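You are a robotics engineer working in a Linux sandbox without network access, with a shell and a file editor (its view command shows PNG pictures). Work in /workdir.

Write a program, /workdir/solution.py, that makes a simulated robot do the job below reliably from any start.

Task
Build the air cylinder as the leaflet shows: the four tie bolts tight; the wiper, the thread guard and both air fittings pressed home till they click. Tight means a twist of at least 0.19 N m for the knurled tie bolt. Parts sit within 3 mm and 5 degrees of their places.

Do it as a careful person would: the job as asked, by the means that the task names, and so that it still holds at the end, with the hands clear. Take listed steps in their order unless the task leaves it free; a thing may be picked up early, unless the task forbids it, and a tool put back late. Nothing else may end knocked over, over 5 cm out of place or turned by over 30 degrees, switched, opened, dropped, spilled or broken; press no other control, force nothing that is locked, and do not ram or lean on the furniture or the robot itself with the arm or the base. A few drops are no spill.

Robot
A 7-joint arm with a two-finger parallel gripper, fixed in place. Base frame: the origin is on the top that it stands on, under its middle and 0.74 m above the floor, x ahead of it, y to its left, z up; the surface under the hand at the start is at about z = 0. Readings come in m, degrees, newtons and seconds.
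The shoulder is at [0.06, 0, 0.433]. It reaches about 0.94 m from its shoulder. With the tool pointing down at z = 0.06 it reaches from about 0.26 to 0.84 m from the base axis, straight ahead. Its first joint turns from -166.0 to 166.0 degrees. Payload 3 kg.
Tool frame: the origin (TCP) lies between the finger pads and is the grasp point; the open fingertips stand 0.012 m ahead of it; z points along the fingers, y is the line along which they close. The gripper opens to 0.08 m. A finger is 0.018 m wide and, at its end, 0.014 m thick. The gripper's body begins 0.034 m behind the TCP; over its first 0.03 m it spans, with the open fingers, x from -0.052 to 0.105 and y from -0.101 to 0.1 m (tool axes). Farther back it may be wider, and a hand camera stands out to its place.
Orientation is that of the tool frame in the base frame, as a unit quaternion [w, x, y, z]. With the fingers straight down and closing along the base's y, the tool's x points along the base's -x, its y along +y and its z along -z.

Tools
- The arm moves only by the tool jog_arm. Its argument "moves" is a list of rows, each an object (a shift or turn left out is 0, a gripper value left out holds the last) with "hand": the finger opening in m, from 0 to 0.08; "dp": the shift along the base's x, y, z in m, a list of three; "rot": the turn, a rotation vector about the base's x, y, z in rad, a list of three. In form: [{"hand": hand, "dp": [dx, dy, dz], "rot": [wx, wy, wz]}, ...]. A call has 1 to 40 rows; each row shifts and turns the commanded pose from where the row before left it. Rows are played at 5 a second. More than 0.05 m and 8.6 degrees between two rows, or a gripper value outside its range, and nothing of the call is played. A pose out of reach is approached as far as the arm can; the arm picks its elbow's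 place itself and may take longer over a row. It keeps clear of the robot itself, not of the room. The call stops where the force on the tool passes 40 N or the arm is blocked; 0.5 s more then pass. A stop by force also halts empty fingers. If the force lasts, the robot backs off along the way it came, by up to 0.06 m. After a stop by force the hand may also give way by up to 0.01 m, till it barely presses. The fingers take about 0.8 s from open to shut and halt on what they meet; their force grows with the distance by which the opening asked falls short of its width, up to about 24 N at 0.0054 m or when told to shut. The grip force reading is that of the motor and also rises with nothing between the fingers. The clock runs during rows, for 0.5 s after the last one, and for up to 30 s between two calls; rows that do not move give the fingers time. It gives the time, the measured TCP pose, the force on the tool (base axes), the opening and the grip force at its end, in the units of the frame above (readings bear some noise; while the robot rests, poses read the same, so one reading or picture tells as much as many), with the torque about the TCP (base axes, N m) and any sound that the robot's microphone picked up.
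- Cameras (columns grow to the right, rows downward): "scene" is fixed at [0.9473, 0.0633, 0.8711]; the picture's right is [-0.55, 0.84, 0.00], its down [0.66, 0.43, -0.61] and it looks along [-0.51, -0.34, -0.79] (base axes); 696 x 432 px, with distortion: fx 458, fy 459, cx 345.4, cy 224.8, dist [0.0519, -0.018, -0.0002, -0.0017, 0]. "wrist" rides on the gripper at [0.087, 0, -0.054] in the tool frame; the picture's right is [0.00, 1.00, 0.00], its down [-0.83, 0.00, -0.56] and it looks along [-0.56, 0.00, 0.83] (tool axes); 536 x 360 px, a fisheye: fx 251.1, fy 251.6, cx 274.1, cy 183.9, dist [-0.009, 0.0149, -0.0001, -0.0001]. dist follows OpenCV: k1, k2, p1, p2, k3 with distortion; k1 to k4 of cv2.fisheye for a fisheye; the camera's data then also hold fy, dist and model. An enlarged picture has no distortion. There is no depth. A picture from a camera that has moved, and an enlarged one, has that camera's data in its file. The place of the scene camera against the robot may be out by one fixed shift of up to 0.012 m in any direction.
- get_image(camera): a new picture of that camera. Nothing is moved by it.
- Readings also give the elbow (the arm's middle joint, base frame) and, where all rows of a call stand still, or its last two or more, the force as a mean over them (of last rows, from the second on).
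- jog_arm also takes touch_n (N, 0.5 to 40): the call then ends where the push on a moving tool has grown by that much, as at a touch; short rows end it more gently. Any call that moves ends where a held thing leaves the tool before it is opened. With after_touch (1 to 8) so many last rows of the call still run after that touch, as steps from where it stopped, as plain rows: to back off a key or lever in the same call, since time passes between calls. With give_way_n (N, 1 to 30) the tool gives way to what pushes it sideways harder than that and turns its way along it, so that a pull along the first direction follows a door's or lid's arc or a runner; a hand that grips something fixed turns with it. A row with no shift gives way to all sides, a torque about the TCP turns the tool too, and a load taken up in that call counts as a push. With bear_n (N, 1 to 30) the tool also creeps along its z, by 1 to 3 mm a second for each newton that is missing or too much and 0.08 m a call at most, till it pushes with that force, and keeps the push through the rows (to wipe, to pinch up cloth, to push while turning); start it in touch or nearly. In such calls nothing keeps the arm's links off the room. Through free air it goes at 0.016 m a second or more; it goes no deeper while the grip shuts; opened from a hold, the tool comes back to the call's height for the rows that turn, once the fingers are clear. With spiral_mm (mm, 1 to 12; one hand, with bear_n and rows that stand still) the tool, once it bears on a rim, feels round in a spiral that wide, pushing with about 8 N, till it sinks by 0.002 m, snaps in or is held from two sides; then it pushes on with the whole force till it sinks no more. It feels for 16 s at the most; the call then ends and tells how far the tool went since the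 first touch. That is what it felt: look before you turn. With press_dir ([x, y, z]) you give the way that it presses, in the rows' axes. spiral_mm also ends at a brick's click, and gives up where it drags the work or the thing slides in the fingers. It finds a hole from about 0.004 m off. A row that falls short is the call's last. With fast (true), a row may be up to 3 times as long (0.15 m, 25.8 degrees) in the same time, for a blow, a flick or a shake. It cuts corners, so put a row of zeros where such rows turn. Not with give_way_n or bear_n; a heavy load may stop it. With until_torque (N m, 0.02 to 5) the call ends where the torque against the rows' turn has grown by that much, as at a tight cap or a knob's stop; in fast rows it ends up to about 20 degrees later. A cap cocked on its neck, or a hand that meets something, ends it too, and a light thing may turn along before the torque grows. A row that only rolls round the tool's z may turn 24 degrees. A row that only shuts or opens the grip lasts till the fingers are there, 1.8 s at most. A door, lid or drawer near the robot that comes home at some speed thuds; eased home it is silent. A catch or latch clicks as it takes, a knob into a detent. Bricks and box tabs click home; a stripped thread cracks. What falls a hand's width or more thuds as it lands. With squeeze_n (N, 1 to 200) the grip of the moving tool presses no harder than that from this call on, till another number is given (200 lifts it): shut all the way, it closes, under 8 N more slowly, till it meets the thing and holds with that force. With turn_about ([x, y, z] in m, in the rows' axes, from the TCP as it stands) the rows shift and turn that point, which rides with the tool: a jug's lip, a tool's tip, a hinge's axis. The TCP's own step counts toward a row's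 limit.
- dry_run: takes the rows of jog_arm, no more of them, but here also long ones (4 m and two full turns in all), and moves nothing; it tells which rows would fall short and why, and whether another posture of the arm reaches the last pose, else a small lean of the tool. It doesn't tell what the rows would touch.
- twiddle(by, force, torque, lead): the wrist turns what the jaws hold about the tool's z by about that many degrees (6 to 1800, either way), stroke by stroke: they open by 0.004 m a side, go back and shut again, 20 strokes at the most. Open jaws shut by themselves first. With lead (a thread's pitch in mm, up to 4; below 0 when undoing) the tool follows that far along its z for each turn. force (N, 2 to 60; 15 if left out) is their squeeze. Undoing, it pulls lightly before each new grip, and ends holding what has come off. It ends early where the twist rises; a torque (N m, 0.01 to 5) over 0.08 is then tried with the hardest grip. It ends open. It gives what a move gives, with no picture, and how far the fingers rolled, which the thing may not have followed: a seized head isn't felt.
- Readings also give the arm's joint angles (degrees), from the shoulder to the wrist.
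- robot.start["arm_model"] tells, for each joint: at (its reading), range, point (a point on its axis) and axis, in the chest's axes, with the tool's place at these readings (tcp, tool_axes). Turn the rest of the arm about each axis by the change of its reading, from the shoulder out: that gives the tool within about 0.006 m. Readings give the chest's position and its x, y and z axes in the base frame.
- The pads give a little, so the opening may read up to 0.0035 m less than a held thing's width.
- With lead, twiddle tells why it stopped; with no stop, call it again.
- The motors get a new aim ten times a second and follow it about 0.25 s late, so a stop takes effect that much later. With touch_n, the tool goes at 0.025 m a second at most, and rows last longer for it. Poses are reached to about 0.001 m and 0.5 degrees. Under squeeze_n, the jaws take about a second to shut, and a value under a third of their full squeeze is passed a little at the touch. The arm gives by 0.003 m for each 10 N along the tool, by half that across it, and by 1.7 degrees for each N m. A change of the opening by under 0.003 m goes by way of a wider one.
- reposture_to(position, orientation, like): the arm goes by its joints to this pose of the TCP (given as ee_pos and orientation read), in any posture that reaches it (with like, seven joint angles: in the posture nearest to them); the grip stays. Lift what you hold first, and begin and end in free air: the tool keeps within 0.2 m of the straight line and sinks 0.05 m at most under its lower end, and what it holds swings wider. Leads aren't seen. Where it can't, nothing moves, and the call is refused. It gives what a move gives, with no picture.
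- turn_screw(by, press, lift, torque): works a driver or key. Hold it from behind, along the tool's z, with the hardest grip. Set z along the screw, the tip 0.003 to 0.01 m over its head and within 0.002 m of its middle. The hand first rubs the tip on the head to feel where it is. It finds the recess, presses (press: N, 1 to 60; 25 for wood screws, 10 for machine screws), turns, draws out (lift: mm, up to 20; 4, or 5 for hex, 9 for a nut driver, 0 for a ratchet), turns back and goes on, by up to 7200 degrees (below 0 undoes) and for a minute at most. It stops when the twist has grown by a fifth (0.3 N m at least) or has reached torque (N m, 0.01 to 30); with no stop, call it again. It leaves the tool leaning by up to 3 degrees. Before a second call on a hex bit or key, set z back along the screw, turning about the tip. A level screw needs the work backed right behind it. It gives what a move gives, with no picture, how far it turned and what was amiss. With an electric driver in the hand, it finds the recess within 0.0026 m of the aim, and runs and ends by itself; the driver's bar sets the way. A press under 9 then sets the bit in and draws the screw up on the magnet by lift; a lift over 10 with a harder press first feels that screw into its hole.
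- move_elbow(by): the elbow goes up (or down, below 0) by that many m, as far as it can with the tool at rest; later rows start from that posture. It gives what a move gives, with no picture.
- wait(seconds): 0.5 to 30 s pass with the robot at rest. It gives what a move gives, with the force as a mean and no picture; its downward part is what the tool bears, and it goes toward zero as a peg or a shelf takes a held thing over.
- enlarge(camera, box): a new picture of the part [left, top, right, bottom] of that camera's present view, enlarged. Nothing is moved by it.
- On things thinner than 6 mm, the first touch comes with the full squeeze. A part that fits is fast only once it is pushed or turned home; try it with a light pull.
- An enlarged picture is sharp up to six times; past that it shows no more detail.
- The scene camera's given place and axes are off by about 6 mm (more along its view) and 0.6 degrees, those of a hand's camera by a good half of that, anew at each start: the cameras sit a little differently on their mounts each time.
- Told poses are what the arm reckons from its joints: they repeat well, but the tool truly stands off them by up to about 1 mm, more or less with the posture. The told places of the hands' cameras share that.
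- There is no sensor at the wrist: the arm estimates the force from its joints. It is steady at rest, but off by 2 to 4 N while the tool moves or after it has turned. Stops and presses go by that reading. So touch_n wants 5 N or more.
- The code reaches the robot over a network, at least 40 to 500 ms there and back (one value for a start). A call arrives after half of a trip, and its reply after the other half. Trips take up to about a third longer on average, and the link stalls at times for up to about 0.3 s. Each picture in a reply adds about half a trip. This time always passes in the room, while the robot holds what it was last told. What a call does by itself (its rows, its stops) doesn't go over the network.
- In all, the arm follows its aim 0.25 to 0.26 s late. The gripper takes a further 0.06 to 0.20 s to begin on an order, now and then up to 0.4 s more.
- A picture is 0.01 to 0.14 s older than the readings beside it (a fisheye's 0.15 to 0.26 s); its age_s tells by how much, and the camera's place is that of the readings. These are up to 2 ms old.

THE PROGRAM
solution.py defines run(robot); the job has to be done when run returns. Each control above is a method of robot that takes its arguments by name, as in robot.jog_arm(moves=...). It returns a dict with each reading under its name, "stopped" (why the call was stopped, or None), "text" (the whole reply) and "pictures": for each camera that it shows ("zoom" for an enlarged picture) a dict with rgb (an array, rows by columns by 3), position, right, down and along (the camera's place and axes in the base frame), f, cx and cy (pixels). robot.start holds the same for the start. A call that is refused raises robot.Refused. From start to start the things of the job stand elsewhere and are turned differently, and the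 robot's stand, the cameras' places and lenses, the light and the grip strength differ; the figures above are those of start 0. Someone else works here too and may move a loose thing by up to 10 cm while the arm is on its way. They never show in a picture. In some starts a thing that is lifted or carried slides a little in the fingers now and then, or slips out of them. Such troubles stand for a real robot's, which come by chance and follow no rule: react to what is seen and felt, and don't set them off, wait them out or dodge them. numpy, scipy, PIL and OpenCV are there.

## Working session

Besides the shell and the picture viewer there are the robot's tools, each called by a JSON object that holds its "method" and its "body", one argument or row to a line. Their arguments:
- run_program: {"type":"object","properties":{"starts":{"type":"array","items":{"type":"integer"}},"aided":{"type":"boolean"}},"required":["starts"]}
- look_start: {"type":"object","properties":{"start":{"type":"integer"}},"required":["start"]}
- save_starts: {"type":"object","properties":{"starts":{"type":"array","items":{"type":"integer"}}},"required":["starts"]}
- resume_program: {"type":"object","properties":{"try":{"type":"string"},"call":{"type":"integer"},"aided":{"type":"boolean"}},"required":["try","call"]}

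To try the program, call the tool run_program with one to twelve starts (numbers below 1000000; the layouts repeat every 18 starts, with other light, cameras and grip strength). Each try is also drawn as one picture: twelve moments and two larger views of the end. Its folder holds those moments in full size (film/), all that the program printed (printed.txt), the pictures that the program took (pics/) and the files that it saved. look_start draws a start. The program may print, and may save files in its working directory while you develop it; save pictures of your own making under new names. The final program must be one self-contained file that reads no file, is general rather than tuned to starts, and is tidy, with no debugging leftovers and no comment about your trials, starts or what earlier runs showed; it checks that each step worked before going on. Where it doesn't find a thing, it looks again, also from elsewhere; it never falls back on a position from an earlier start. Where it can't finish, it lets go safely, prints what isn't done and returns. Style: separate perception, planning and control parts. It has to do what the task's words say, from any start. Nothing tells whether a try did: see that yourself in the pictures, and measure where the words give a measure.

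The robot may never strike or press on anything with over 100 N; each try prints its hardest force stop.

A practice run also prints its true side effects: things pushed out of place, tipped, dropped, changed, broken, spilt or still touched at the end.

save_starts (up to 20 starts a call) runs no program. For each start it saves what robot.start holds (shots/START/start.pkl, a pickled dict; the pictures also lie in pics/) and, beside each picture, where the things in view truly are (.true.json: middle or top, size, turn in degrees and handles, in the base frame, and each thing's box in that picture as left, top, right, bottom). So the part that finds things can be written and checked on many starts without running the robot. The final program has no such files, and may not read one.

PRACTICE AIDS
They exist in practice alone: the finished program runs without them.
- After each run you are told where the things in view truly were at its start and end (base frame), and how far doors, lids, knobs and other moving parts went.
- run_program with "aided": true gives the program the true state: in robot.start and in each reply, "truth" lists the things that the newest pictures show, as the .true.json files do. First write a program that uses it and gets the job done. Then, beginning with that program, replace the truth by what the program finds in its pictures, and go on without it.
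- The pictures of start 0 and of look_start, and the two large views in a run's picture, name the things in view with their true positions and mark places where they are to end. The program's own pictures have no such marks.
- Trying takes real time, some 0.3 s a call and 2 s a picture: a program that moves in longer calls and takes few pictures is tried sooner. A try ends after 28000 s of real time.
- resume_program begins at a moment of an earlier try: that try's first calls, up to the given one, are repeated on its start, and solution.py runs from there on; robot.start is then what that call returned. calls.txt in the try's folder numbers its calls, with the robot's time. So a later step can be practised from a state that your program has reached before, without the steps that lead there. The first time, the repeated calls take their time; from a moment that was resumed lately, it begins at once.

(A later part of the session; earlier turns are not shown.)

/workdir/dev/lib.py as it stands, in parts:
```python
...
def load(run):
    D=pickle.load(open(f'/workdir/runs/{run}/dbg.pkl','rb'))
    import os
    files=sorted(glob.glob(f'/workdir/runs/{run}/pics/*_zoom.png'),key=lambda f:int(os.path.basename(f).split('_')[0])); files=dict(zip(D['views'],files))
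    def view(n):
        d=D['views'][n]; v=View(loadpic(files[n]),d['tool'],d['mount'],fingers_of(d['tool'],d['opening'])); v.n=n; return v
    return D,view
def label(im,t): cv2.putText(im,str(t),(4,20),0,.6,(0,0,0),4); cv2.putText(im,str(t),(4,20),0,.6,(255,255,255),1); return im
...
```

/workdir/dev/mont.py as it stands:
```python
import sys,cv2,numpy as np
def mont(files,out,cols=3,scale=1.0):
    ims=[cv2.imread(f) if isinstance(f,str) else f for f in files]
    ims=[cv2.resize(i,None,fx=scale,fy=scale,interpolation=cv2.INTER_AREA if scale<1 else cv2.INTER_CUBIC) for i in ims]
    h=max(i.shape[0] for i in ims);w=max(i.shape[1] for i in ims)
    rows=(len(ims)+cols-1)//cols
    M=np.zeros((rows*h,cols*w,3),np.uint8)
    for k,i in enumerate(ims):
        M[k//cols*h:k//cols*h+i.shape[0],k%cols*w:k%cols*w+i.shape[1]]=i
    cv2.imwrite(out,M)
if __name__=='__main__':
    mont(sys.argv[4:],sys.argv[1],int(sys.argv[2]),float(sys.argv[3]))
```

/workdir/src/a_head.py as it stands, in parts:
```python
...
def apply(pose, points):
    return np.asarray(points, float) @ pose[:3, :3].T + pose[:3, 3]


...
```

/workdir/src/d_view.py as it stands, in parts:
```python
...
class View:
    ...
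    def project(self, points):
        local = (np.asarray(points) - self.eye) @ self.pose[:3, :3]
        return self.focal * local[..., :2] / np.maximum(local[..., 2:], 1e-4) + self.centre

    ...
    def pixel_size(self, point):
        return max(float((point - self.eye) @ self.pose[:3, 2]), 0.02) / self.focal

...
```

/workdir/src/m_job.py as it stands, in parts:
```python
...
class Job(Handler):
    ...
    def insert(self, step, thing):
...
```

```bash
cd /workdir && cat dev/lib.py dev/show.py dev/lg.sh dev/sum.sh; ls runs; ls runs/009_start0; cat runs/009_start0/printed.txt | head -40
```

```text
import sys,glob,pickle,json,time
sys.path.insert(0,'/workdir/dev')
from mont import mont
import base as B
for f in sorted(glob.glob('/workdir/src/*.py')): exec(compile(open(f).read(),f,'exec'))
np.set_printoptions(suppress=True,linewidth=200,precision=4)
def told(p):
    U,_,V=np.linalg.svd(np.array([p['right'],p['down'],p['along']],float).T)
    return frame(U@V,p['position'])
def overlay(view,items,scale=2,flip=True):
    im=(255*(np.clip(view.rgb[...,::-1],0,255)/255.)**.75).astype(np.uint8)
    im=cv2.resize(im,None,fx=scale,fy=scale,interpolation=cv2.INTER_CUBIC)
    for it in items:
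        shape,pose=it[:2]
        t=Trace(view,shape,pose,it[2] if len(it)>2 else (),100)
        if not len(t.points): continue
        _,px,_=t.lay_out(pose)
        for (u,v),w in zip((px+.5)*scale-.5,t.weights):
            cv2.circle(im,(int(round(u)),int(round(v))),1,(0,0,255) if w>.5 else (0,255,255),-1)
    return np.ascontiguousarray(im[::-1,::-1]) if flip else im
def loadpic(path):
    p=json.load(open(path[:-4]+'.json')); p['rgb']=cv2.imread(path)[...,::-1]; return p
def tune(mk,P,obs,freedom,steps=(.4,.2,.1),keys=None,rounds=1,pivot=(0,0,0)):
    """obs: list of [view,pose]; coordinate scan of the dims"""
    def score(S):
        tot=w=0
        for v,p in obs:
            t=Trace(v,S,p,(),150)
            if len(t.points)<5: continue
            tot+=t.match(p,1.0)[3]@t.weights; w+=t.weights.sum()
        return tot/w
    P=dict(P)
    for st in steps:
        for k in (keys or P):
            c=[P[k]+st*i for i in range(-3,4)]; sc=[]
            for x in c:
                try: sc.append(score(mk({**P,k:x})))
                except Exception as e: sc.append(0)
            P[k]=round(c[int(np.argmax(sc))],2)
        S=mk(P)
        for o in obs: o[1]=refine([o[0]],S,o[1],freedom,pivot=pivot).pose
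        print(st,round(score(S),3),P,flush=True)
    return P
def load(run):
    D=pickle.load(open(f'/workdir/runs/{run}/dbg.pkl','rb'))
    import os
    files=sorted(glob.glob(f'/workdir/runs/{run}/pics/*_zoom.png'),key=lambda f:int(os.path.basename(f).split('_')[0])); files=dict(zip(D['views'],files))
    def view(n):
        d=D['views'][n]; v=View(loadpic(files[n]),d['tool'],d['mount'],fingers_of(d['tool'],d['opening'])); v.n=n; return v
    return D,view
def label(im,t): cv2.putText(im,str(t),(4,20),0,.6,(0,0,0),4); cv2.putText(im,str(t),(4,20),0,.6,(255,255,255),1); return im
KINDS={'barrel seal':SEAL,'yellow end stop':STOP,'cylinder barrel':BARREL,'piston rod':ROD,'sensor ring':SENSOR_RING,'stroke spacer':SPACER,'bumper ring':BUMPER,'cylinder head':HEAD,'bronze rod bush':BUSH,'knurled tie bolt':BOLT,'rod wiper':WIPER,'red thread guard':GUARD,'green air fitting':GREEN_FITTING,'yellow air fitting':YELLOW_FITTING}
def truth_of(D):
    T={}
    for n,l in D['truth'].items():
        for t in (l['things'] if isinstance(l,dict) else l): T[(t['name'],tuple(t['centre']))]=t
    return list(T.values())
def tpose(t):
    p=frame(turn('z',t['yaw']),(*t['centre'][:2],t['foot_top_z'][0]))
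    return p@frame(None,(-.018,0,0)) if 'head' in t['name'] else p
import sys; sys.path.insert(0,'/workdir/dev')
from lib import *
# show.py cols scale run:n,n,n run:n ...   (n- = no overlay)
ims=[]
for a in sys.argv[3:]:
    run,ns=a.split(':'); D,view=load(run)
    for t in ns.split(','):
        n=min(k for k in D['views'] if k>=int(t.rstrip('-'))); best={}
        for m,name,pose,sup,sh in D['fits']:
            if m==n and name and sup>=best.get(name,(0,))[0]: best[name]=(sup,pose)
        items=[] if t.endswith('-') else [(globals()[k].shape,p) for k,(s,p) in best.items()]
        ims.append(label(overlay(view(n),items,float(sys.argv[2])),f"{n} "+' '.join(f'{k[:5]}{s:.2f}' for k,(s,p) in best.items())))
mont(ims,'/workdir/pics/a.png',int(sys.argv[1]),1)
#!/bin/sh
# usage: lg.sh run from to
sed -n "/===== $2/,/===== $3/p" /workdir/runs/$1/log.txt | grep -v -e ' enlarge ' -e ' wait ' | sed -e 's/; the commanded pose[^|]*//g; s/stopped in row [0-9]*: the force on the tool changed by as much as was asked/TOUCH/g; s/ (the readings are from after the stop)//g; s/jog_arm/jog/; s/reposture_to /swing/; s/, /,/g; s/\(\.[0-9][0-9]\)[0-9]\+/\1/g; s/ STOPPED<[^>]*>/ !/; s/ t=[0-9.]*//; s/ g=[-0-9.]*//' | cut -c1-${4:-260}
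#!/bin/sh
grep -v '^[0-9]' /workdir/runs/$1/log.txt | sed 's/\(\.[0-9][0-9]\)[0-9]\+/\1/g; s/  */ /g; s/\[ /[/g; s/ \]/]/g' | sed -n "/${2:-.}/,/${3:-zzz}/p" | tr '\n' ';' | sed 's/=====/\n/g'; echo
002_start1
003_start0
004_start1
005_start0
006_start0
006_start18
006_start36
007_start0
007_start18
007_start36
007_start54
008_start1
008_start4
008_start5
008_start8
009_start0
009_start3
010_start2
calls.txt
dbg.pkl
film
film.png
log.txt
pics
printed.txt
solution.py
stroke spacer something has been moved
rod wiper it is not where it was seen
Traceback (most recent call last):
  File "solution.py", line 1367, in run
    try: _run(_Spy(robot))
         ~~~~^^^^^^^^^^^^^
  File "solution.py", line 1326, in run
    Job(robot).run()
    ~~~~~~~~~~~~~~^^
  File "solution.py", line 1322, in run
    self.insert(step, thing)
    ~~~~~~~~~~~^^^^^^^^^^^^^
  File "solution.py", line 1267, in insert
    way = self.set_out(space, filter(None, stances))
  File "solution.py", line 1107, in set_out
    self.arm.expect(down[0].pose, self.arm.swing(down[0]))
    ~~~~~~~~~~~~~~~^^^^^^^^^^^^^^^^^^^^^^^^^^^^^^^^^^^^^^^
  File "solution.py", line 1069, in expect
    raise Setback(f"the arm fell short ({stopped or 'out of reach'})")
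<run_path>.Setback: the arm fell short (the held thing left the tool; the commanded pose is now the measured one)
```

View /workdir/start0/pics/000_scene.png

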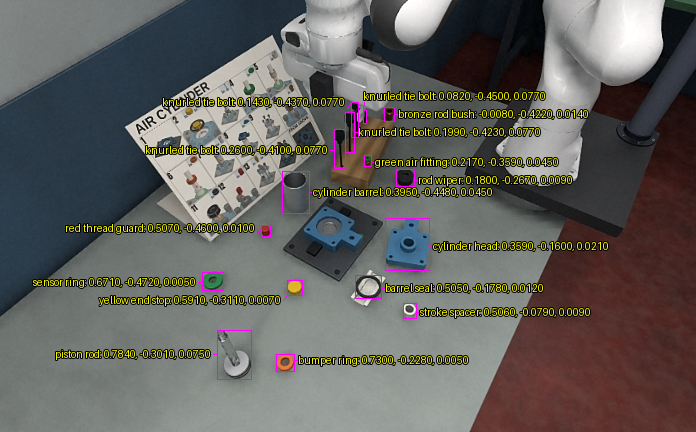

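View /workdir/runs/009_start0/film.png

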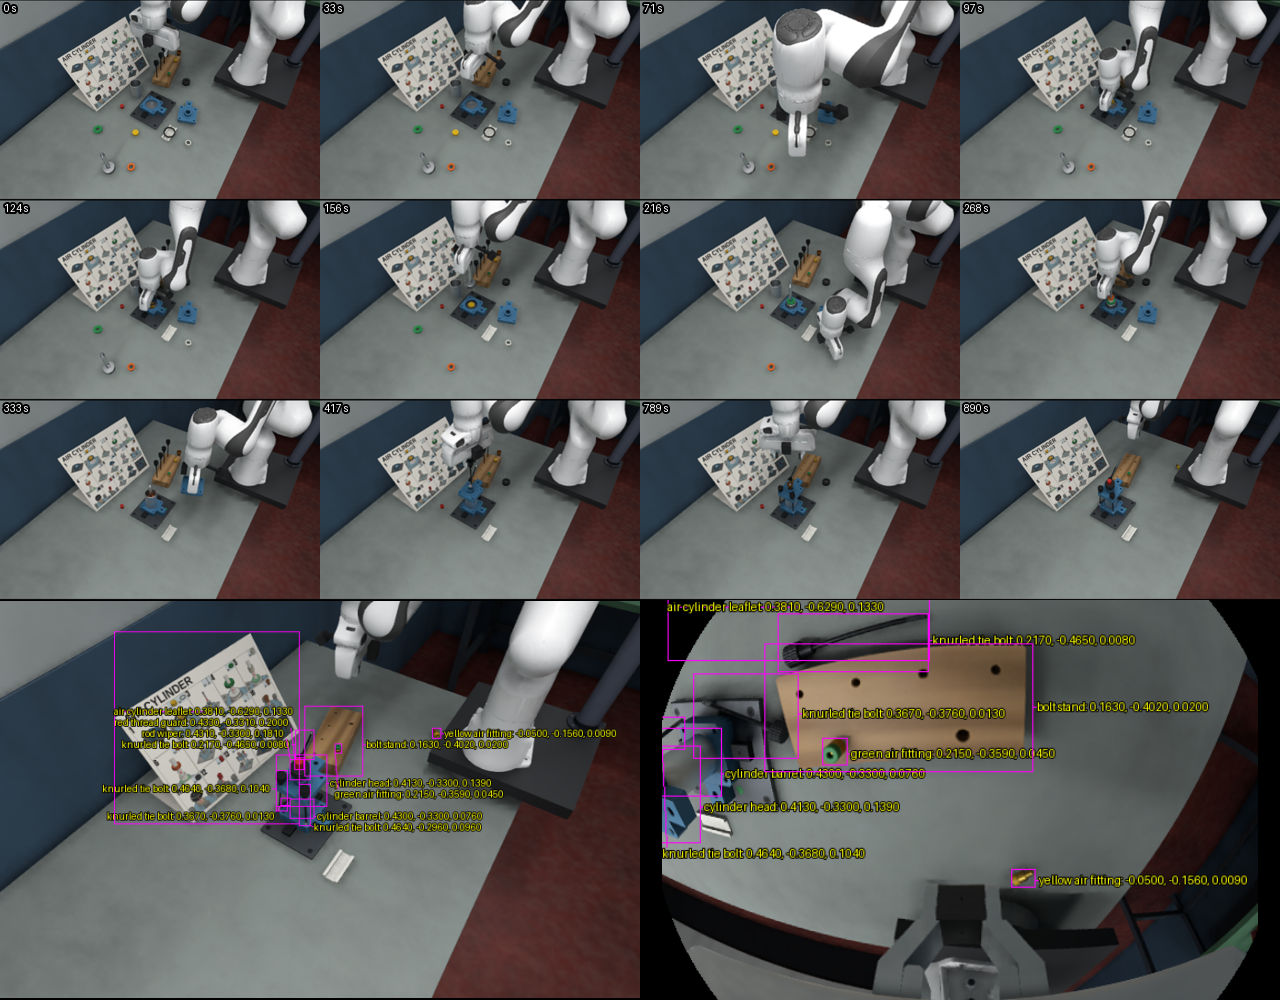

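```bash
cd /workdir && dev/sum.sh 009_start0; dev/sum.sh 009_start3; dev/lg.sh 009_start0 "tie bolt" "rod wiper" 220 | head -120
```

```text
 calibrated 6 0.79 [430.71 -331.05 0.] 90.12; 
 yellow end stop; close look 0.77 [0.06 -0.73 0.77] 0.0 pitch 0; hold 0.77 [-0.22 0.15 -0.43] [0.05 0.35 -0.01]; mate 0.69 0.74 [-0.18 0.1 0.5] -0.08; gate [0.41 -0.37 7.53] 0.16; settled [-0.3 -0.04 7.23] 0.26; down [-0.34 -0.03 5.13] 0.15; seated 0.76 0.80 [0.52 -0.03 0.43] 22.43 0.0; 
 barrel seal; close look 0.75 [-0.72 -0.43 0.76] 0.0 pitch 0; hold 0.71 [-0.06 0.17 -0.74] [-0.09 0.06 0.]; mate 0.69 0.83 [-0.01 -0.2 0.16] -0.07; gate [0.3 0.75 12.28] 0.32; settled [0.03 0.02 10.99] 0.35; down [-0.26 0.06 8.98] 0.16; seated 0.56 0.82 [-0.14 -0.18 0.86] 27.85 0.0; 
 piston rod; close look 0.68 [0.06 -0.61 0.79] 0.0 pitch 0; hold 0.71 [0.26 -0.12 -0.71] [0.13 0.55 0.01]; mate 0.71 0.79 [-0.04 0.04 0.27] -0.09; gate [-0.33 0.32 2.05] 0.14; settled [0.61 -0.74 1.15] 0.12; down [-0.14 -0.47 0.36] 0.30; seated 0.69 1.0 [-0.76 -0.74 0.3] 36.29 0.0; 
 sensor ring; close look 0.61 [-0.46 -1.35 1.34] 0.0 pitch 0; hold 0.69 [0.08 0.09 -0.77] [0.04 0.09 0.]; mate 0.71 0.92 [0.17 0.32 0.25] 0.0; gate [-0.32 0.35 118.32] 0.13; settled [-0.53 0.39 116.82] 0.21; down [0.38 0.25 85.42] 0.13; seated 0.72 0.76 [0.57 -0.1 0.2] 56.50 0.0; 
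 stroke spacer; close look 0.82 [-0.79 0.44 0.83] 0.0 pitch 0; hold 0.67 [0.08 0.17 -0.88] [0.01 0.19 -0.]; mate 0.67 0.89 [0.09 0.24 0.35] 0.0; gate [0.01 0.2 109.12] 0.23; settled [0.04 0.24 108.23] 0.28; down [0.01 -0.5 71.42] 0.23; seated 0.82 0.70 [0.38 0.54 0.9] 66.20 0.0; 
 bumper ring; close look 0.76 [-0.52 -0.16 0.89] 0.0 pitch 0; hold 0.69 [-0.28 0.2 -0.78] [-0.21 -0.06 0.]; mate 0.70 0.85 [0.24 0.22 0.41] 0.0; gate [0.45 -0.2 91.67] 0.40; settled [-0.52 -0.35 90.57] 0.08; down [-0.52 -0.55 58.07] 0.08; seated 0.77 0.73 [0.52 0.16 0.86] 84.15 0.0; 
 cylinder barrel; close look 0.72 [0.2 0.85 1.02] 0.0 pitch -52; hold 0.60 [0.26 0.19 0.26] [-0.07 0.19 -0.17]; mate 0.77 0.52 [0.06 0.47 -0.66] -0.04; gate [-0.3 1.48 27.91] 0.40; settled [0.9 0.4 26.8] 0.34; gate [-0.47 0.32 6.9] 0.38; settled [-0.04 0.03 6.9] 0.22; down [-0.17 0.24 0.71] 0.48; seated 0.55 0.85 [0.01 0.35 -2.34] 29.05 0.0; 
 cylinder head; close look 0.70 [-0.94 -0.12 0.14] 0.0 pitch 0; hold 0.74 [0.18 0.16 -0.1] [-0.35 0.24 -0.24]; mate 0.81 0.67 [0.01 0.3 0.19] -0.05; gate [0.55 0.04 59.31] 0.44; settled [-0.03 -0.43 59.11] 0.38; gate [0.15 -0.41 9.11] 0.39; settled [0.07 0.03 8.91] 0.17; down [0.49 -0.27 0.31] 0.29; seated 0.71 0.93 [0.21 0.38 0.92] 115.32 359.56; 
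 tie bolt; close look 0.66 [-5.68 -3.23 -0.06] 5.12 pitch 0; hold 0.73 [0.69 -1.11 0.75] [0.48 0.83 0.01]; mate 0.67 0.95 [-0.11 -0.24 -0.1] 0.00; gate [0.65 -0.27 117.47] 0.31; settled [-0.02 0.83 116.67] 0.47; down [0.13 0.48 112.97] 0.40; seated 0.12 0.80 [0.44 -0.41 -6.21] 19.11 0.0; 
 tie bolt; close look 0.68 [4.78 7.83 -0.1] 2.26 pitch 0; hold 0.71 [0.55 -0.17 0.88] [0.11 0.85 0.01]; mate 0.61 0.87 [0.14 -0.18 -0.33] 0.03; gate [0. -0.73 117.33] 0.14; settled [-1.31 -0.07 116.43] 0.40; gate [0.31 0.02 14.83] 0.05; settled [-0.24 0.03 13.33] 0.18; down [-0.48 0.36 5.43] 0.19; seated 0.69 0.37 [0.02 0.4 -2.38] 22.94 0.0; 
 tie bolt; close look 0.64 [6.44 0.35 -0.4] 0.83 pitch 0; hold 0.65 [-4.19 0.01 1.39] [0. -0.91 0.]; mate 0.39 0.83 [0.54 0.69 2.01] -359.27; gate [0.47 0.81 118.05] 0.26; settled [0.17 -1.04 117.35] 0.33; down [-0.12 -0.34 114.45] 0.35; seated 0.09 0.71 [-0.28 0.45 -2.82] 22.50 0.0; 
 tie bolt; close look 0.61 [2.33 2.68 -0.32] 1.00 pitch 0; hold 0.74 [-0.93 1.04 0.77] [-0.41 0.1 -0.01]; mate 0.41 0.76 [-0.38 0.2 2.03] -0.42; gate [-0.65 -0.33 117.38] 0.17; settled [0.04 1.38 117.] 0.61; down [0.64 1.18 94.3] 0.61; seated 0.21 0.58 [0.44 -0.97 -2.42] 22.90 0.0; 
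 bronze rod bush; close look 0.60 [-0.71 1.23 0.42] 0.0 pitch 0; hold 0.62 [0.19 0.15 -0.37] [-0.01 0.43 -0.01]; mate 0.33 0.70 [0.02 0.25 -0.41] -0.45; gate [0.14 -0.17 38.36] 0.18; settled [-0.38 0.49 38.26] 0.20; down [0.47 0.05 23.16] 0.41; seated 0.16 0.66 [0.51 -0.59 1.6] 137.92 0.0; 
 rod wiper; close look 0.0 [0. 0. 0.] 0.0 pitch 0; close look 0.68 [-0.55 1.11 0.96] 0.0 pitch 0; hold 0.62 [0.81 0.17 -1.19] [0.22 0.4 -0.01]; mate 0.30 0.45 [0.08 0.86 1.01] -0.32; down [0.54 -1.37 24.87] 0.40; pressed [0.4 -1.1 24.37] 0.62; seated 0.12 0.71 [-0.31 0.21 4.26] 153.58 0.0; 
 red thread guard; close look 0.80 [-0.81 0.9 0.06] 0.0 pitch 10; hold 0.61 [0.99 0.18 -1.1] [-0.04 0.32 -0.]; mate 0.36 0.37 [-0.78 0.28 0.42] -0.09; down [0.51 -0.61 18.59] 0.19; pressed [3.59 -2.93 17.29] 0.92; seated 0.14 0.80 [0.05 0. -2.78] 169.54 0.0; 
 yellow air fitting; close look 0.75 [-2.57 1.18 0.2] 0.0 pitch 0;Traceback (most recent call last):; File "solution.py", line 1367, in run; try: _run(_Spy(robot)); ~~~~^^^^^^^^^^^^^; File "solution.py", line 1326, in run; Job(robot).run(); ~~~~~~~~~~~~~~^^; File "solution.py", line 1322, in run; self.insert(step, thing); ~~~~~~~~~~~^^^^^^^^^^^^^; File "solution.py", line 1267, in insert; way = self.set_out(space, filter(None, stances)); File "solution.py", line 1107, in set_out; self.arm.expect(down[0].pose, self.arm.swing(down[0])); ~~~~~~~~~~~~~~~^^^^^^^^^^^^^^^^^^^^^^^^^^^^^^^^^^^^^^^; File "solution.py", line 1069, in expect; raise Setback(f"the arm fell short ({stopped or 'out of reach'})");<run_path>.Setback: the arm fell short (the held thing left the tool; the commanded pose is now the measured one);;
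 calibrated 6 0.16 [329.89 329.94 0.] 179.75; 
 yellow end stop; close look 0.78 [0.26 -0.36 0.49] 0.0 pitch 0; hold 0.84 [0.82 -0.08 0.62] [0.26 0.3 -0.02]; mate 0.81 0.46 [0.17 0.24 0.26] -0.05; gate [-0.54 -0.49 8.02] 0.34; settled [-0.32 -0.79 6.92] 0.44; down [-0.68 0.98 4.52] 0.36; seated 0.85 0.52 [0.15 -0.06 0.58] 22.58 0.0; 
 barrel seal; close look 0.77 [-0.72 -1.23 0.8] 0.0 pitch 0; hold 0.79 [1.3 -0.35 -1.88] [-0.39 0.35 0.01]; mate 0.75 0.59 [-0.25 -0.04 0.27] -0.21; gate [-0.27 0.29 11.31] 0.58; settled [-0.27 0.44 10.91] 0.27; down [-0.1 0.09 9.72] 0.49; seated 0.38 0.31 [0.16 -0.33 3.39] 30.39 0.0; 
 piston rod; close look 0.75 [-0.6 0.12 0.22] 0.0 pitch 10; hold 0.75 [-0.92 -0.05 1.09] [0.09 -1.33 -0.01]; mate 0.79 0.73 [-0.15 0.25 -0.21] -0.02; gate [-0.15 -0.44 2.99] 0.26; settled [-0.49 0.78 2.39] 0.45; down [0.76 0.74 -0.31] 0.23; seated 0.82 0.82 [-0.53 0.29 -0.29] 35.70 0.0; 
 sensor ring; close look 0.72 [0.17 0.04 0.55] 0.0 pitch 0; hold 0.84 [0.26 0.02 -0.87] [-0.05 0. 0.]; mate 0.83 0.91 [0.18 -0.25 0.59] 0.0; gate [-0.46 -0.08 118.07] 0.25; settled [-0.26 0.02 117.47] 0.25; down [-0.38 0.21 84.67] 0.26; seated 0.76 0.77 [-0.24 -0.04 0.68] 56.38 0.0; 
 stroke spacer; close look 0.89 [-0.38 0.18 0.54] 0.0 pitch 0; hold 0.57 [0.61 0.03 -0.13] [-0.19 1.46 0.]; mate 0.80 0.90 [-0.66 -0.45 0.57] 0.0; gate [-0.4 0.57 109.18] 0.35; settled [-0.13 0.12 108.17] 0.28; down [0.32 0.25 71.75] 0.38; seated 0.83 0.58 [-1.26 -0.88 0.9] 65.61 0.0; 
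 bumper ring; close look 0.85 [-0.6 -1.4 1.] 0.0 pitch 0; hold 0.93 [-1.28 0. 0.3] [-0.01 0.53 -0.]; mate 0.83 0.83 [-0.61 -0.22 0.41] 0.0; gate [-0.85 -0.22 90.29] 0.12; settled [0.14 0.38 89.99] 0.07; down [0.14 0.48 58.29] 0.07; seated 0.80 0.73 [-0.82 -0.4 0.86] 83.56 0.0; 
 cylinder barrel; close look 0.69 [0.37 0.06 0.79] 0.0 pitch -52; hold 0.62 [0.59 -0.26 -0.49] [-0.01 0.09 0.02]; mate 0.76 0.52 [0.53 1.09 -0.26] 0.03; gate [-0.5 -0.06 28.12] 0.19; settled [-0.7 0.54 26.32] 0.19; gate [-0.01 -0.43 7.21] 0.33; settled [0.7 0.13 6.43] 0.21; down [-0.1 -0.37 4.23] 0.21; seated 0.55 0.86 [0.38 0.9 1.83] 33.23 0.0; 
 cylinder head; close look 0.75 [0.5 -0.13 0.61] 0.0 pitch 0; hold 0.77 [-0.04 -0.06 -0.55] [-0.13 0.03 -0.02]; mate 0.81 0.65 [-0.08 0.15 -0.14] 0.01; gate [0.48 -0.46 59.09] 0.17; settled [-0.1 -0.18 58.79] 0.14; gate [0.4 0.02 9.99] 0.14; settled [-0.4 0.47 9.09] 0.18; down [0. 0.37 1.09] 0.18; seated 0.77 0.94 [-0.05 0.46 0.69] 115.08 0.05; 
 tie bolt; close look 0.54 [-2. -5.67 0.06] 3.82 pitch 0; hold 0.75 [-2.21 -1.18 0.07] [0.42 -0.66 0.02]; mate 0.73 0.96 [0.46 0.02 0.03] 0.04; gate [0.01 1.37 117.55] 0.49; settled [-0.9 0.37 116.95] 0.17; down [-0.4 0.67 113.65] 0.17; seated 0.14 0.78 [0.03 -0.27 -5.25] 19.83 0.0; 
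 tie bolt; close look 0.70 [-0.69 6.54 0.2] 2.68 pitch 0; hold 0.73 [1.06 0.68 0.59] [-0.35 1.01 -0.]; mate 0.74 0.86 [0.66 -0.41 0.12] 0.03; gate [-0.86 0.09 116.94] 0.35; settled [-0.12 -0.16 117.43] 0.31; gate [0.65 0.11 13.82] 0.31; settled [0.06 -0.28 13.63] 0.19; down [-0.84 -0.28 5.03] 0.19; seated 0.60 0.74 [-0.13 -0.59 -2.04] 23.04 0.0; 
 tie bolt; close look 0.73 [-0.51 -1.25 0.1] 2.76 pitch 0; hold 0.72 [3.57 0.02 -0.07] [-0.09 1.8 -0.01]; mate 0.40 0.78 [-0.4 -0.51 3.54] 0.80; gate [-0.48 0.58 116.97] 0.18; settled [-1.06 -0.21 116.87] 0.33; gate [0.2 -0.3 14.77] 0.18; settled [0.1 0.1 13.27] 0.18; down [0.58 -0.22 5.27] 0.30; seated 0.77 0.79 [0.24 -0.5 1.41] 26.50 0.0; 
 tie bolt; close look 0.57 [4.17 8.49 0.11] 2.90 pitch 0; hold 0.77 [0.08 1.09 -0.08] [-0.48 -1.24 -0.03]; mate 0.46 0.70 [-0.74 0.26 1.2] -0.12; gate [0.77 0.64 118.01] 0.27; settled [0.45 -1.29 116.85] 0.49; down [0.35 -0.19 116.55] 0.49; seated 0.11 0.65 [-0.54 -0.54 2.23] 27.32 0.0; 
 bronze rod bush;Traceback (most recent call last):; File "solution.py", line 1367, in run; try: _run(_Spy(robot)); ~~~~^^^^^^^^^^^^^; File "solution.py", line 1326, in run; Job(robot).run(); ~~~~~~~~~~~~~~^^; File "solution.py", line 1322, in run; self.insert(step, thing); ~~~~~~~~~~~^^^^^^^^^^^^^; File "solution.py", line 1271, in insert; self.measure_hold(); ~~~~~~~~~~~~~~~~~^^; File "solution.py", line 1220, in measure_hold; shape = self.held.kind.shape; ^^^^^^^^^^^^^^;AttributeError: 'NoneType' object has no attribute 'kind';;
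    ===== tie bolt
266 swing -> p=[262.7,-412.0,186.4] F=[0.8,-0.6,-0.2] w=79.9
    close look 0.66 [-5.68 -3.23 -0.06] 5.12 pitch 0
270 jog touch_n=8 n=2 dp=[-1.3,-0.8,-37.9] hand=38.8 -> p=[262.0,-412.4,148.5] F=[0.5,0.1,0.5] w=38.8
271 jog n=2 dp=[-0.3,-0.2,0.4] -> p=[260.9,-412.8,149.7] F=[0.1,0.3,0.0] w=38.8
272 jog n=2 dp=[0.8,0.2,-0.8] -> p=[261.7,-412.5,148.4] F=[0.3,-0.2,0.5] w=38.8
273 jog n=2 dp=[0.0,-0.1,0.5] -> p=[262.0,-412.1,149.4] F=[0.0,-0.4,0.8] w=38.8
274 jog n=2 dp=[-0.3,-0.5,-0.5] -> p=[262.7,-413.2,148.3] F=[0.1,-0.4,0.3] w=38.8
275 jog n=2 dp=[0.0,0.0,0.0] hand=0.0 -> p=[262.2,-413.6,148.4] F=[-0.1,-0.6,0.3] w=23.7
276 jog n=5 dp=[2.8,2.6,42.8] -> p=[264.7,-410.3,191.1] F=[0.5,-0.6,-1.4] w=23.7
277 jog n=6 dp=[0.0,0.0,163.9] -> p=[264.4,-410.0,355.8] F=[0.1,-0.7,-1.7] w=23.7
278 swing -> p=[396.4,-365.3,354.1] F=[0.4,0.1,-1.6] w=23.7
279 jog n=3 dp=[0.0,0.3,-44.8] -> p=[396.6,-365.0,309.0] F=[0.1,-0.8,-1.2] w=23.7
    hold 0.73 [ 0.69 -1.11  0.75] [0.48 0.83 0.01]
    mate 0.67 0.95 [-0.11 -0.24 -0.1 ] 0.00
282 jog touch_n=8 n=4 dp=[0.4,1.0,-21.6] -> p=[396.9,-364.0,287.4] F=[-1.0,1.5,-0.6] w=23.7
    gate [  0.65  -0.27 117.47] 0.31
283 jog n=2 dp=[0.1,-0.0,-0.5] -> p=[396.8,-364.1,287.2] F=[-0.9,1.5,-0.8] w=23.7
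284 jog n=2 dp=[0.2,0.1,-0.3] -> p=[396.9,-364.2,286.7] F=[-0.6,1.8,-0.3] w=23.7
285 jog n=2 dp=[0.1,0.2,0.2] -> p=[397.7,-363.5,287.4] F=[0.3,1.2,-0.2] w=23.7
286 jog n=2 dp=[-0.7,-0.5,-0.5] -> p=[396.7,-364.3,286.6] F=[-0.4,1.1,0.1] w=23.7
    settled [ -0.02   0.83 116.67] 0.47
287 jog touch_n=8 n=12 dp=[0.3,0.3,-102.6] -> p=[397.1,-364.8,282.9] F=[0.6,-0.9,-1.1] w=23.7 STOPPED<TOUCH| TOUCH
288 jog touch_n=7 n=40 dp=[-0.1,0.8,-117.0] -> p=[396.7,-364.4,282.9] F=[0.7,-0.5,1.2] w=23.7 STOPPED<TOUCH| TOUCH
    down [  0.13   0.48 112.97] 0.40
289 twiddle by=1800 torque=0.25 lead=1.0 -> p=[396.5,-364.4,279.3] F=[1.7,3.3,0.9] w=0.0 ! | heard: thud | fingers rolled: 0.0 | strokes: 0 | stopped: the grip shut on nothing
290 jog n=2 dp=[0.0,0.0,0.0] hand=31.8 -> p=[396.5,-364.4,279.3] F=[1.4,3.4,1.0] w=32.1
291 jog n=3 dp=[0.0,0.0,32.5] -> p=[396.2,-364.4,312.1] F=[0.3,3.4,-0.3] w=32.1
292 jog n=2 dp=[0.0,0.0,0.0] hand=80.0 -> p=[396.2,-364.4,312.0] F=[0.3,3.2,-0.1] w=79.9
    seated 0.12 0.80 [ 0.44 -0.41 -6.21] 19.11 0.0
    ===== tie bolt
294 swing -> p=[198.5,-425.3,186.6] F=[2.0,3.7,1.8] w=79.9
    close look 0.68 [ 4.78  7.83 -0.1 ] 2.26 pitch 0
298 jog touch_n=8 n=2 dp=[-0.7,0.4,-37.8] hand=38.8 -> p=[197.9,-424.7,149.1] F=[-0.5,0.1,-1.2] w=39.1
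299 jog n=2 dp=[-0.1,-0.4,0.3] -> p=[197.9,-424.6,149.1] F=[-0.6,0.2,-1.4] w=39.1
300 jog n=2 dp=[-0.1,-0.5,0.3] -> p=[197.7,-426.1,150.1] F=[-0.4,0.6,-2.2] w=39.1
301 jog n=2 dp=[0.1,1.0,-0.7] -> p=[197.6,-424.9,149.1] F=[-0.3,0.3,-1.8] w=39.1
302 jog n=2 dp=[0.2,-0.2,0.3] -> p=[197.6,-425.0,149.6] F=[-0.5,0.1,-1.4] w=39.1
303 jog n=2 dp=[0.0,0.0,0.0] hand=0.0 -> p=[198.0,-424.8,149.6] F=[-0.3,-0.1,-1.5] w=24.2
304 jog n=5 dp=[-1.3,-1.1,43.0] -> p=[196.3,-425.4,191.9] F=[0.1,0.1,-2.2] w=24.2
305 jog n=6 dp=[0.0,0.0,163.4] -> p=[196.8,-425.9,355.5] F=[-0.3,0.0,-2.9] w=24.2
306 swing -> p=[464.6,-297.6,355.3] F=[-1.0,0.5,-2.7] w=24.1
307 jog n=3 dp=[0.6,1.1,-45.3] -> p=[465.7,-295.2,309.7] F=[-0.9,0.6,-1.2] w=24.1
    hold 0.71 [ 0.55 -0.17  0.88] [0.11 0.85 0.01]
    mate 0.61 0.87 [ 0.14 -0.18 -0.33] 0.03
310 jog touch_n=8 n=4 dp=[-0.7,-3.1,-21.6] -> p=[465.3,-299.1,287.9] F=[1.1,0.0,-1.5] w=24.1
    gate [  0.    -0.73 117.33] 0.14
311 jog n=2 dp=[-0.3,0.8,-0.3] -> p=[464.7,-298.1,287.7] F=[1.1,-0.2,-2.3] w=24.1
312 jog n=2 dp=[0.3,-0.2,-0.1] -> p=[465.1,-297.9,288.1] F=[0.8,0.4,-2.5] w=24.1
313 jog n=2 dp=[-0.1,-0.4,-0.5] -> p=[465.9,-298.8,287.4] F=[0.6,0.5,-2.1] w=24.1
314 jog n=2 dp=[-0.9,0.5,0.2] -> p=[464.4,-298.5,287.0] F=[0.1,0.0,-2.3] w=24.1
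    settled [ -1.31  -0.07 116.43] 0.40
315 jog touch_n=8 n=12 dp=[0.6,0.2,-102.3] -> p=[465.2,-298.3,185.4] F=[0.9,-0.8,-0.6] w=23.9
    gate [ 0.31  0.02 14.83] 0.05
316 jog n=2 dp=[-0.2,0.0,-1.2] -> p=[465.2,-298.1,184.2] F=[0.8,-0.6,-1.1] w=23.9
317 jog n=2 dp=[-0.2,-0.2,-0.0] -> p=[465.2,-298.1,184.2] F=[0.7,-0.6,-1.2] w=23.9
318 jog n=2 dp=[-0.2,-0.2,-0.0] -> p=[465.2,-298.1,184.2] F=[0.5,-0.5,-1.1] w=23.9
319 jog n=2 dp=[-0.2,-0.2,-0.0] -> p=[464.6,-298.7,183.9] F=[1.6,0.5,-0.9] w=23.9
    settled [-0.24  0.03 13.33] 0.18
320 jog touch_n=7 n=9 dp=[0.4,0.4,-17.3] -> p=[464.0,-297.9,176.0] F=[0.6,-0.2,0.7] w=23.7 STOPPED<TOUCH| TOUCH
    down [-0.48  0.36  5.43] 0.19
321 twiddle by=1800 torque=0.25 lead=1.0 -> p=[464.4,-296.5,172.9] F=[-2.0,-3.1,1.8] w=37.7 | fingers rolled: 1150.0 | strokes: 7
322 twiddle by=1800 torque=0.25 lead=1.0 -> p=[464.5,-296.6,170.4] F=[-2.2,-3.9,0.9] w=37.7 | fingers rolled: 900.0 | strokes: 6
323 twiddle by=1800 torque=0.25 lead=1.0 -> p=[465.1,-296.8,172.8] F=[0.0,-0.8,1.3] w=37.9 ! | fingers rolled: 764.0 | strokes: 8 | stopped: the twist at the wrist rose to the torque asked for
324 jog n=2 dp=[0.0,0.0,0.0] hand=31.8 -> p=[465.1,-296.8,172.8] F=[-0.1,-0.7,1.3] w=32.1
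325 jog n=3 dp=[0.0,0.0,32.5] -> p=[464.8,-296.5,205.3] F=[-0.8,-2.2,0.6] w=32.1
326 jog n=2 dp=[0.0,0.0,0.0] hand=80.0 -> p=[464.8,-296.5,205.2] F=[-1.1,-2.0,0.5] w=79.9
    seated 0.69 0.37 [ 0.02  0.4  -2.38] 22.94 0.0
    ===== tie bolt
328 jog n=2 dp=[0.0,0.0,17.4] -> p=[464.4,-296.6,222.3] F=[-1.4,-1.3,1.4] w=79.9
329 swing -> p=[146.0,-440.3,224.1] F=[-1.6,-2.1,0.7] w=79.9
332 jog n=2 dp=[-0.0,0.5,-37.0] -> p=[146.0,-439.5,186.9] F=[-1.6,-3.2,1.4] w=79.9
    close look 0.64 [ 6.44  0.35 -0.4 ] 0.83 pitch 0
334 jog touch_n=8 n=2 dp=[-1.5,0.2,-37.4] hand=38.8 -> p=[144.6,-438.8,149.3] F=[0.2,0.6,-0.1] w=38.6
335 jog n=2 dp=[-0.1,-0.5,0.2] -> p=[145.2,-439.6,149.6] F=[0.4,0.3,-0.6] w=38.6
336 jog n=2 dp=[-0.7,0.3,-0.1] -> p=[143.8,-439.4,149.6] F=[0.4,-0.2,-0.5] w=38.6
337 jog n=2 dp=[0.7,0.1,-0.1] -> p=[144.5,-438.9,149.6] F=[0.2,0.0,-0.6] w=38.6
338 jog n=2 dp=[-0.0,-0.4,-0.1] -> p=[145.3,-439.8,149.4] F=[0.0,0.1,-0.7] w=38.6
339 jog n=2 dp=[0.0,0.0,0.0] hand=0.0 -> p=[145.3,-439.8,149.4] F=[0.0,0.1,-0.6] w=23.9
340 jog n=5 dp=[-0.5,0.4,43.0] -> p=[144.5,-439.1,191.9] F=[-0.1,0.7,-1.8] w=23.9
341 jog n=6 dp=[0.0,0.0,162.7] -> p=[144.4,-439.3,354.5] F=[-0.4,0.9,-1.5] w=23.9
342 swing -> p=[398.6,-296.7,354.6] F=[1.7,1.0,-0.5] w=23.9
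343 jog n=3 dp=[-0.5,0.2,-44.9] -> p=[397.7,-296.6,309.7] F=[1.2,0.9,-1.0] w=23.9
    hold 0.65 [-4.19  0.01  1.39] [ 0.   -0.91  0.  ]
    mate 0.39 0.83 [0.54 0.69 2.01] -359.27
346 jog touch_n=8 n=4 dp=[-1.5,0.1,-21.0] -> p=[396.4,-296.3,289.2] F=[0.7,1.0,-1.7] w=23.9
    gate [  0.47   0.81 118.05] 0.26
347 jog n=2 dp=[-0.2,-0.2,-1.0] -> p=[395.7,-296.4,287.5] F=[0.5,1.0,-1.1] w=23.9
348 jog n=2 dp=[0.5,-0.1,0.7] -> p=[395.6,-296.5,288.4] F=[0.5,1.0,-0.9] w=23.9
349 jog n=2 dp=[0.6,0.0,-0.2] -> p=[397.1,-296.8,288.1] F=[-0.1,0.9,-1.3] w=23.9
350 jog n=2 dp=[-0.9,0.3,0.1] -> p=[396.4,-296.7,288.5] F=[0.2,0.9,-1.9] w=23.9
    settled [  0.17  -1.04 117.35] 0.33
351 jog touch_n=8 n=12 dp=[-0.2,0.2,-103.2] -> p=[396.4,-297.2,286.3] F=[-0.4,0.0,1.8] w=23.9 STOPPED<TOUCH| TOUCH
352 jog touch_n=7 n=40 dp=[-0.2,0.7,-119.1] -> p=[396.4,-296.0,285.6] F=[-0.2,0.2,-0.8] w=23.9 STOPPED<TOUCH| TOUCH
    down [ -0.12  -0.34 114.45] 0.35
353 twiddle by=1800 torque=0.25 lead=1.0 -> p=[397.1,-296.1,282.4] F=[0.2,1.0,0.5] w=0.8 ! | heard: thud | fingers rolled: 140.0 | strokes: 2 | stopped: the grip shut on nothing
354 jog n=2 dp=[0.0,0.0,0.0] hand=31.8 -> p=[397.1,-296.1,282.4] F=[0.5,0.8,0.5] w=31.8
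355 jog n=3 dp=[0.0,0.0,32.5] -> p=[396.9,-296.0,315.5] F=[0.3,0.9,0.1] w=31.8
356 jog n=2 dp=[0.0,0.0,0.0] hand=80.0 -> p=[396.9,-296.1,315.4] F=[0.2,0.9,-0.1] w=79.7
    seated 0.09 0.71 [-0.28  0.45 -2.82] 22.50 0.0
    ===== tie bolt
358 swing -> p=[81.8,-451.4,187.2] F=[1.2,-1.0,0.6] w=79.7
    close look 0.61 [ 2.33  2.68 -0.32] 1.00 pitch 0
362 jog touch_n=8 n=2 dp=[-1.8,-1.9,-37.7] hand=38.8 -> p=[80.0,-452.8,149.3] F=[-1.7,1.0,0.6] w=38.6
363 jog n=2 dp=[0.2,-0.5,0.2] -> p=[80.8,-454.2,149.2] F=[-1.9,0.8,0.2] w=38.6
364 jog n=2 dp=[-0.6,0.9,0.3] -> p=[79.4,-452.8,149.8] F=[-1.9,0.8,-0.4] w=38.6
365 jog n=2 dp=[0.8,-0.5,-0.3] -> p=[80.2,-453.7,149.8] F=[-1.7,0.9,-0.1] w=38.6
366 jog n=2 dp=[-0.0,0.4,-0.3] -> p=[80.6,-453.4,149.6] F=[-1.4,1.1,-0.4] w=38.6
367 jog n=2 dp=[0.0,0.0,0.0] hand=0.0 -> p=[80.6,-453.5,149.6] F=[-1.5,0.8,-0.4] w=23.9
368 jog n=5 dp=[-0.2,-0.7,43.0] -> p=[80.1,-454.0,192.2] F=[-1.1,1.1,-1.6] w=23.9
369 jog n=6 dp=[0.0,0.0,178.7] -> p=[80.3,-454.0,370.5] F=[-1.6,0.1,-2.4] w=23.7
370 swing -> p=[464.8,-365.5,370.2] F=[-1.2,2.1,-2.0] w=23.7
371 jog n=3 dp=[0.3,0.9,-60.3] -> p=[466.1,-363.6,310.3] F=[-1.9,0.9,-1.1] w=23.7
    hold 0.74 [-0.93  1.04  0.77] [-0.41  0.1  -0.01]
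    mate 0.41 0.76 [-0.38  0.2   2.03] -0.42
374 jog touch_n=8 n=4 dp=[-2.0,-1.6,-22.1] -> p=[463.7,-365.2,288.1] F=[0.4,1.2,0.5] w=23.7
    gate [ -0.65  -0.33 117.38] 0.17
375 jog n=2 dp=[0.4,-0.0,-0.4] -> p=[463.5,-365.2,287.8] F=[1.2,1.0,0.0] w=23.7
376 jog n=2 dp=[0.6,-0.0,-0.1] -> p=[463.8,-365.2,287.5] F=[1.0,1.2,-0.5] w=23.7
377 jog n=2 dp=[0.3,-0.0,0.2] -> p=[465.2,-365.5,288.1] F=[1.2,0.9,-1.2] w=23.7
```

```bash
cd /workdir && cat runs/009_start3/printed.txt | head -5; python3 dev/show.py 3 1.3 009_start0:280,308,344,269,297,281; for r in runs/008_start* runs/009_start*; do echo $r $(stat -c %y $r/solution.py | cut -c12-19) $(stat -c %y $r/log.txt | cut -c12-19) $(ls -t $r/pics | tail -1) ; done; python3 -c "
import cv2;print(cv2.imread('pics/a.png').shape)"
```

```text
bronze rod bush the arm fell short (stopped in row 8: the force on the tool passed its limit at 40 N (the readings are from after the stop); the commanded pose is now the measured one)
bronze rod bush the arm fell short (stopped in row 8: the force on the tool passed its limit at 40 N (the readings are from after the stop); the commanded pose is now the measured one)
bronze rod bush the arm fell short (stopped in row 8: the force on the tool passed its limit at 40 N (the readings are from after the stop); the commanded pose is now the measured one)
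Traceback (most recent call last):
  File "solution.py", line 1367, in run
runs/008_start1 22:41:18 22:44:09 051_zoom.png
runs/008_start4 22:41:05 22:44:04 052_zoom.png
runs/008_start5 22:41:08 22:43:28 042_zoom.png
runs/008_start8 22:41:17 22:44:20 052_zoom.png
runs/009_start0 22:48:57 23:13:09 532_zoom.png
runs/009_start3 22:48:57 23:16:27 457_zoom.png
(1394, 2091, 3)
```

View /workdir/pics/a.png

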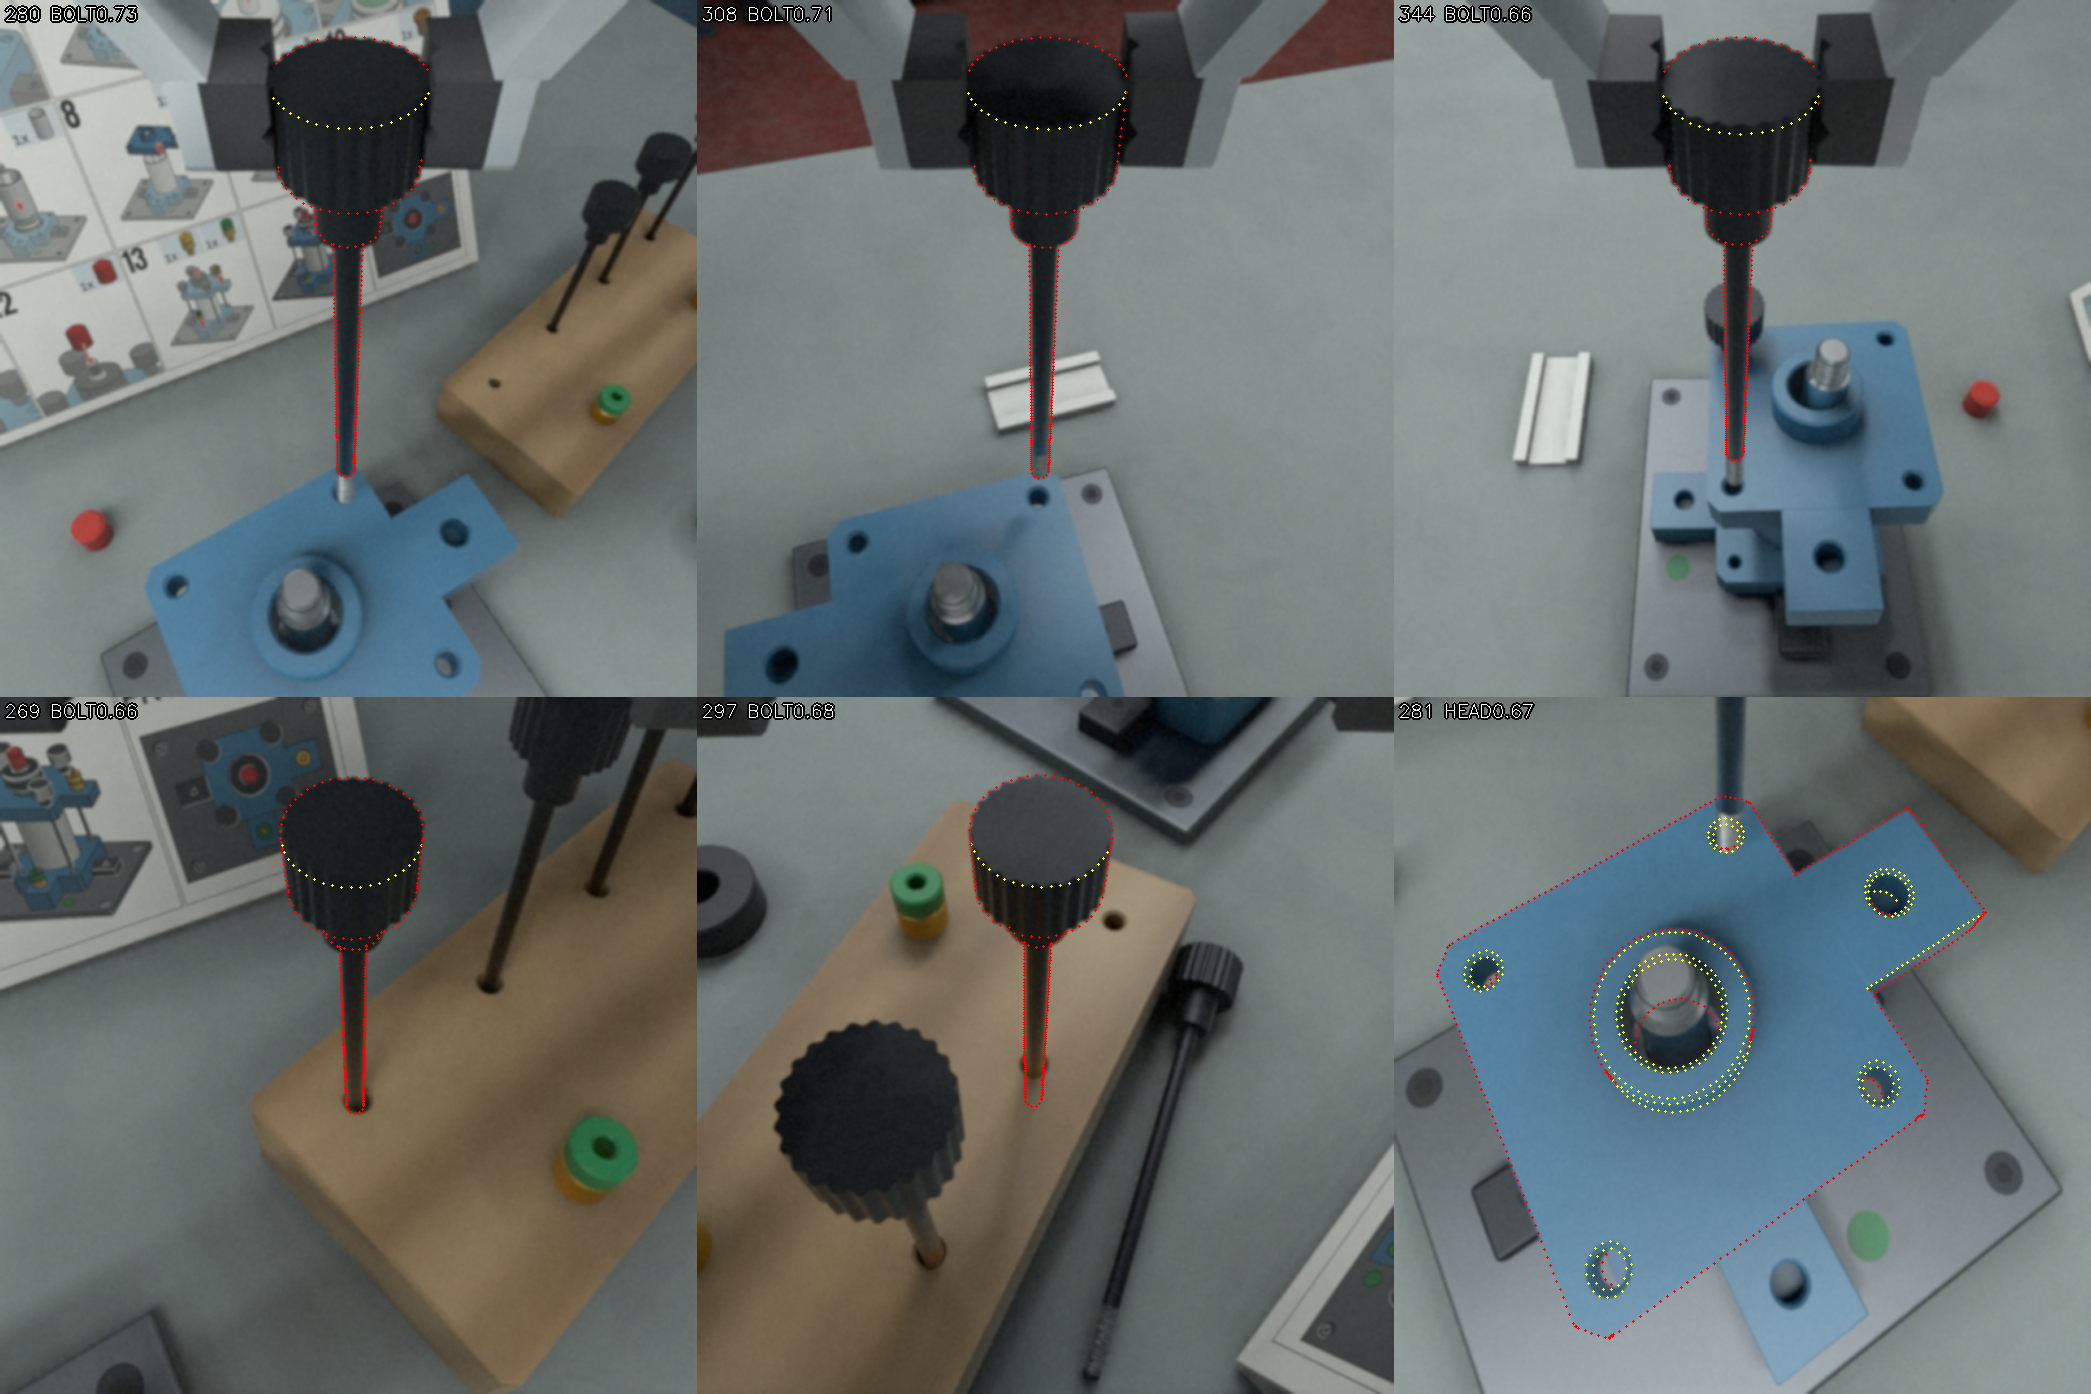

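```bash
cd /workdir && cat > dev/c7.py <<'E'
import sys; sys.path.insert(0,'/workdir/dev')
from lib import *
ims=[]
for run in ('009_start0','009_start3'):
    D,view=load(run)
    ns=[n for n in D['views'] if 0.02<D['views'][n]['opening']<0.0245 and n>260]
    best={}
    for m,name,pose,sup,sh in D['fits']:
        if name=='BOLT' and m in ns and sup>best.get(m,(0,))[0]: best[m]=(sup,pose)
    print(run,list(best))
    for m,(s,p) in best.items():
        for k in (m,m+1):
            v=view(k); c=v.project(apply(p,(0,0,.005))); r=0.018/v.pixel_size(p[:3,3])
            M=np.array([[-130/r,0,130+c[0]*130/r],[0,-130/r,130+c[1]*130/r]])
            im=(255*(np.clip(v.rgb[...,::-1],0,255)/255.)**.75).astype(np.uint8)
            ims.append(label(cv2.warpAffine(im,M,(260,260),flags=cv2.INTER_CUBIC),k))
mont(ims,'/workdir/pics/a.png',4,1)
E
python3 dev/c7.py
```

```text
009_start0 [280, 308, 344, 372]
009_start3 [282, 310, 343, 376]
```

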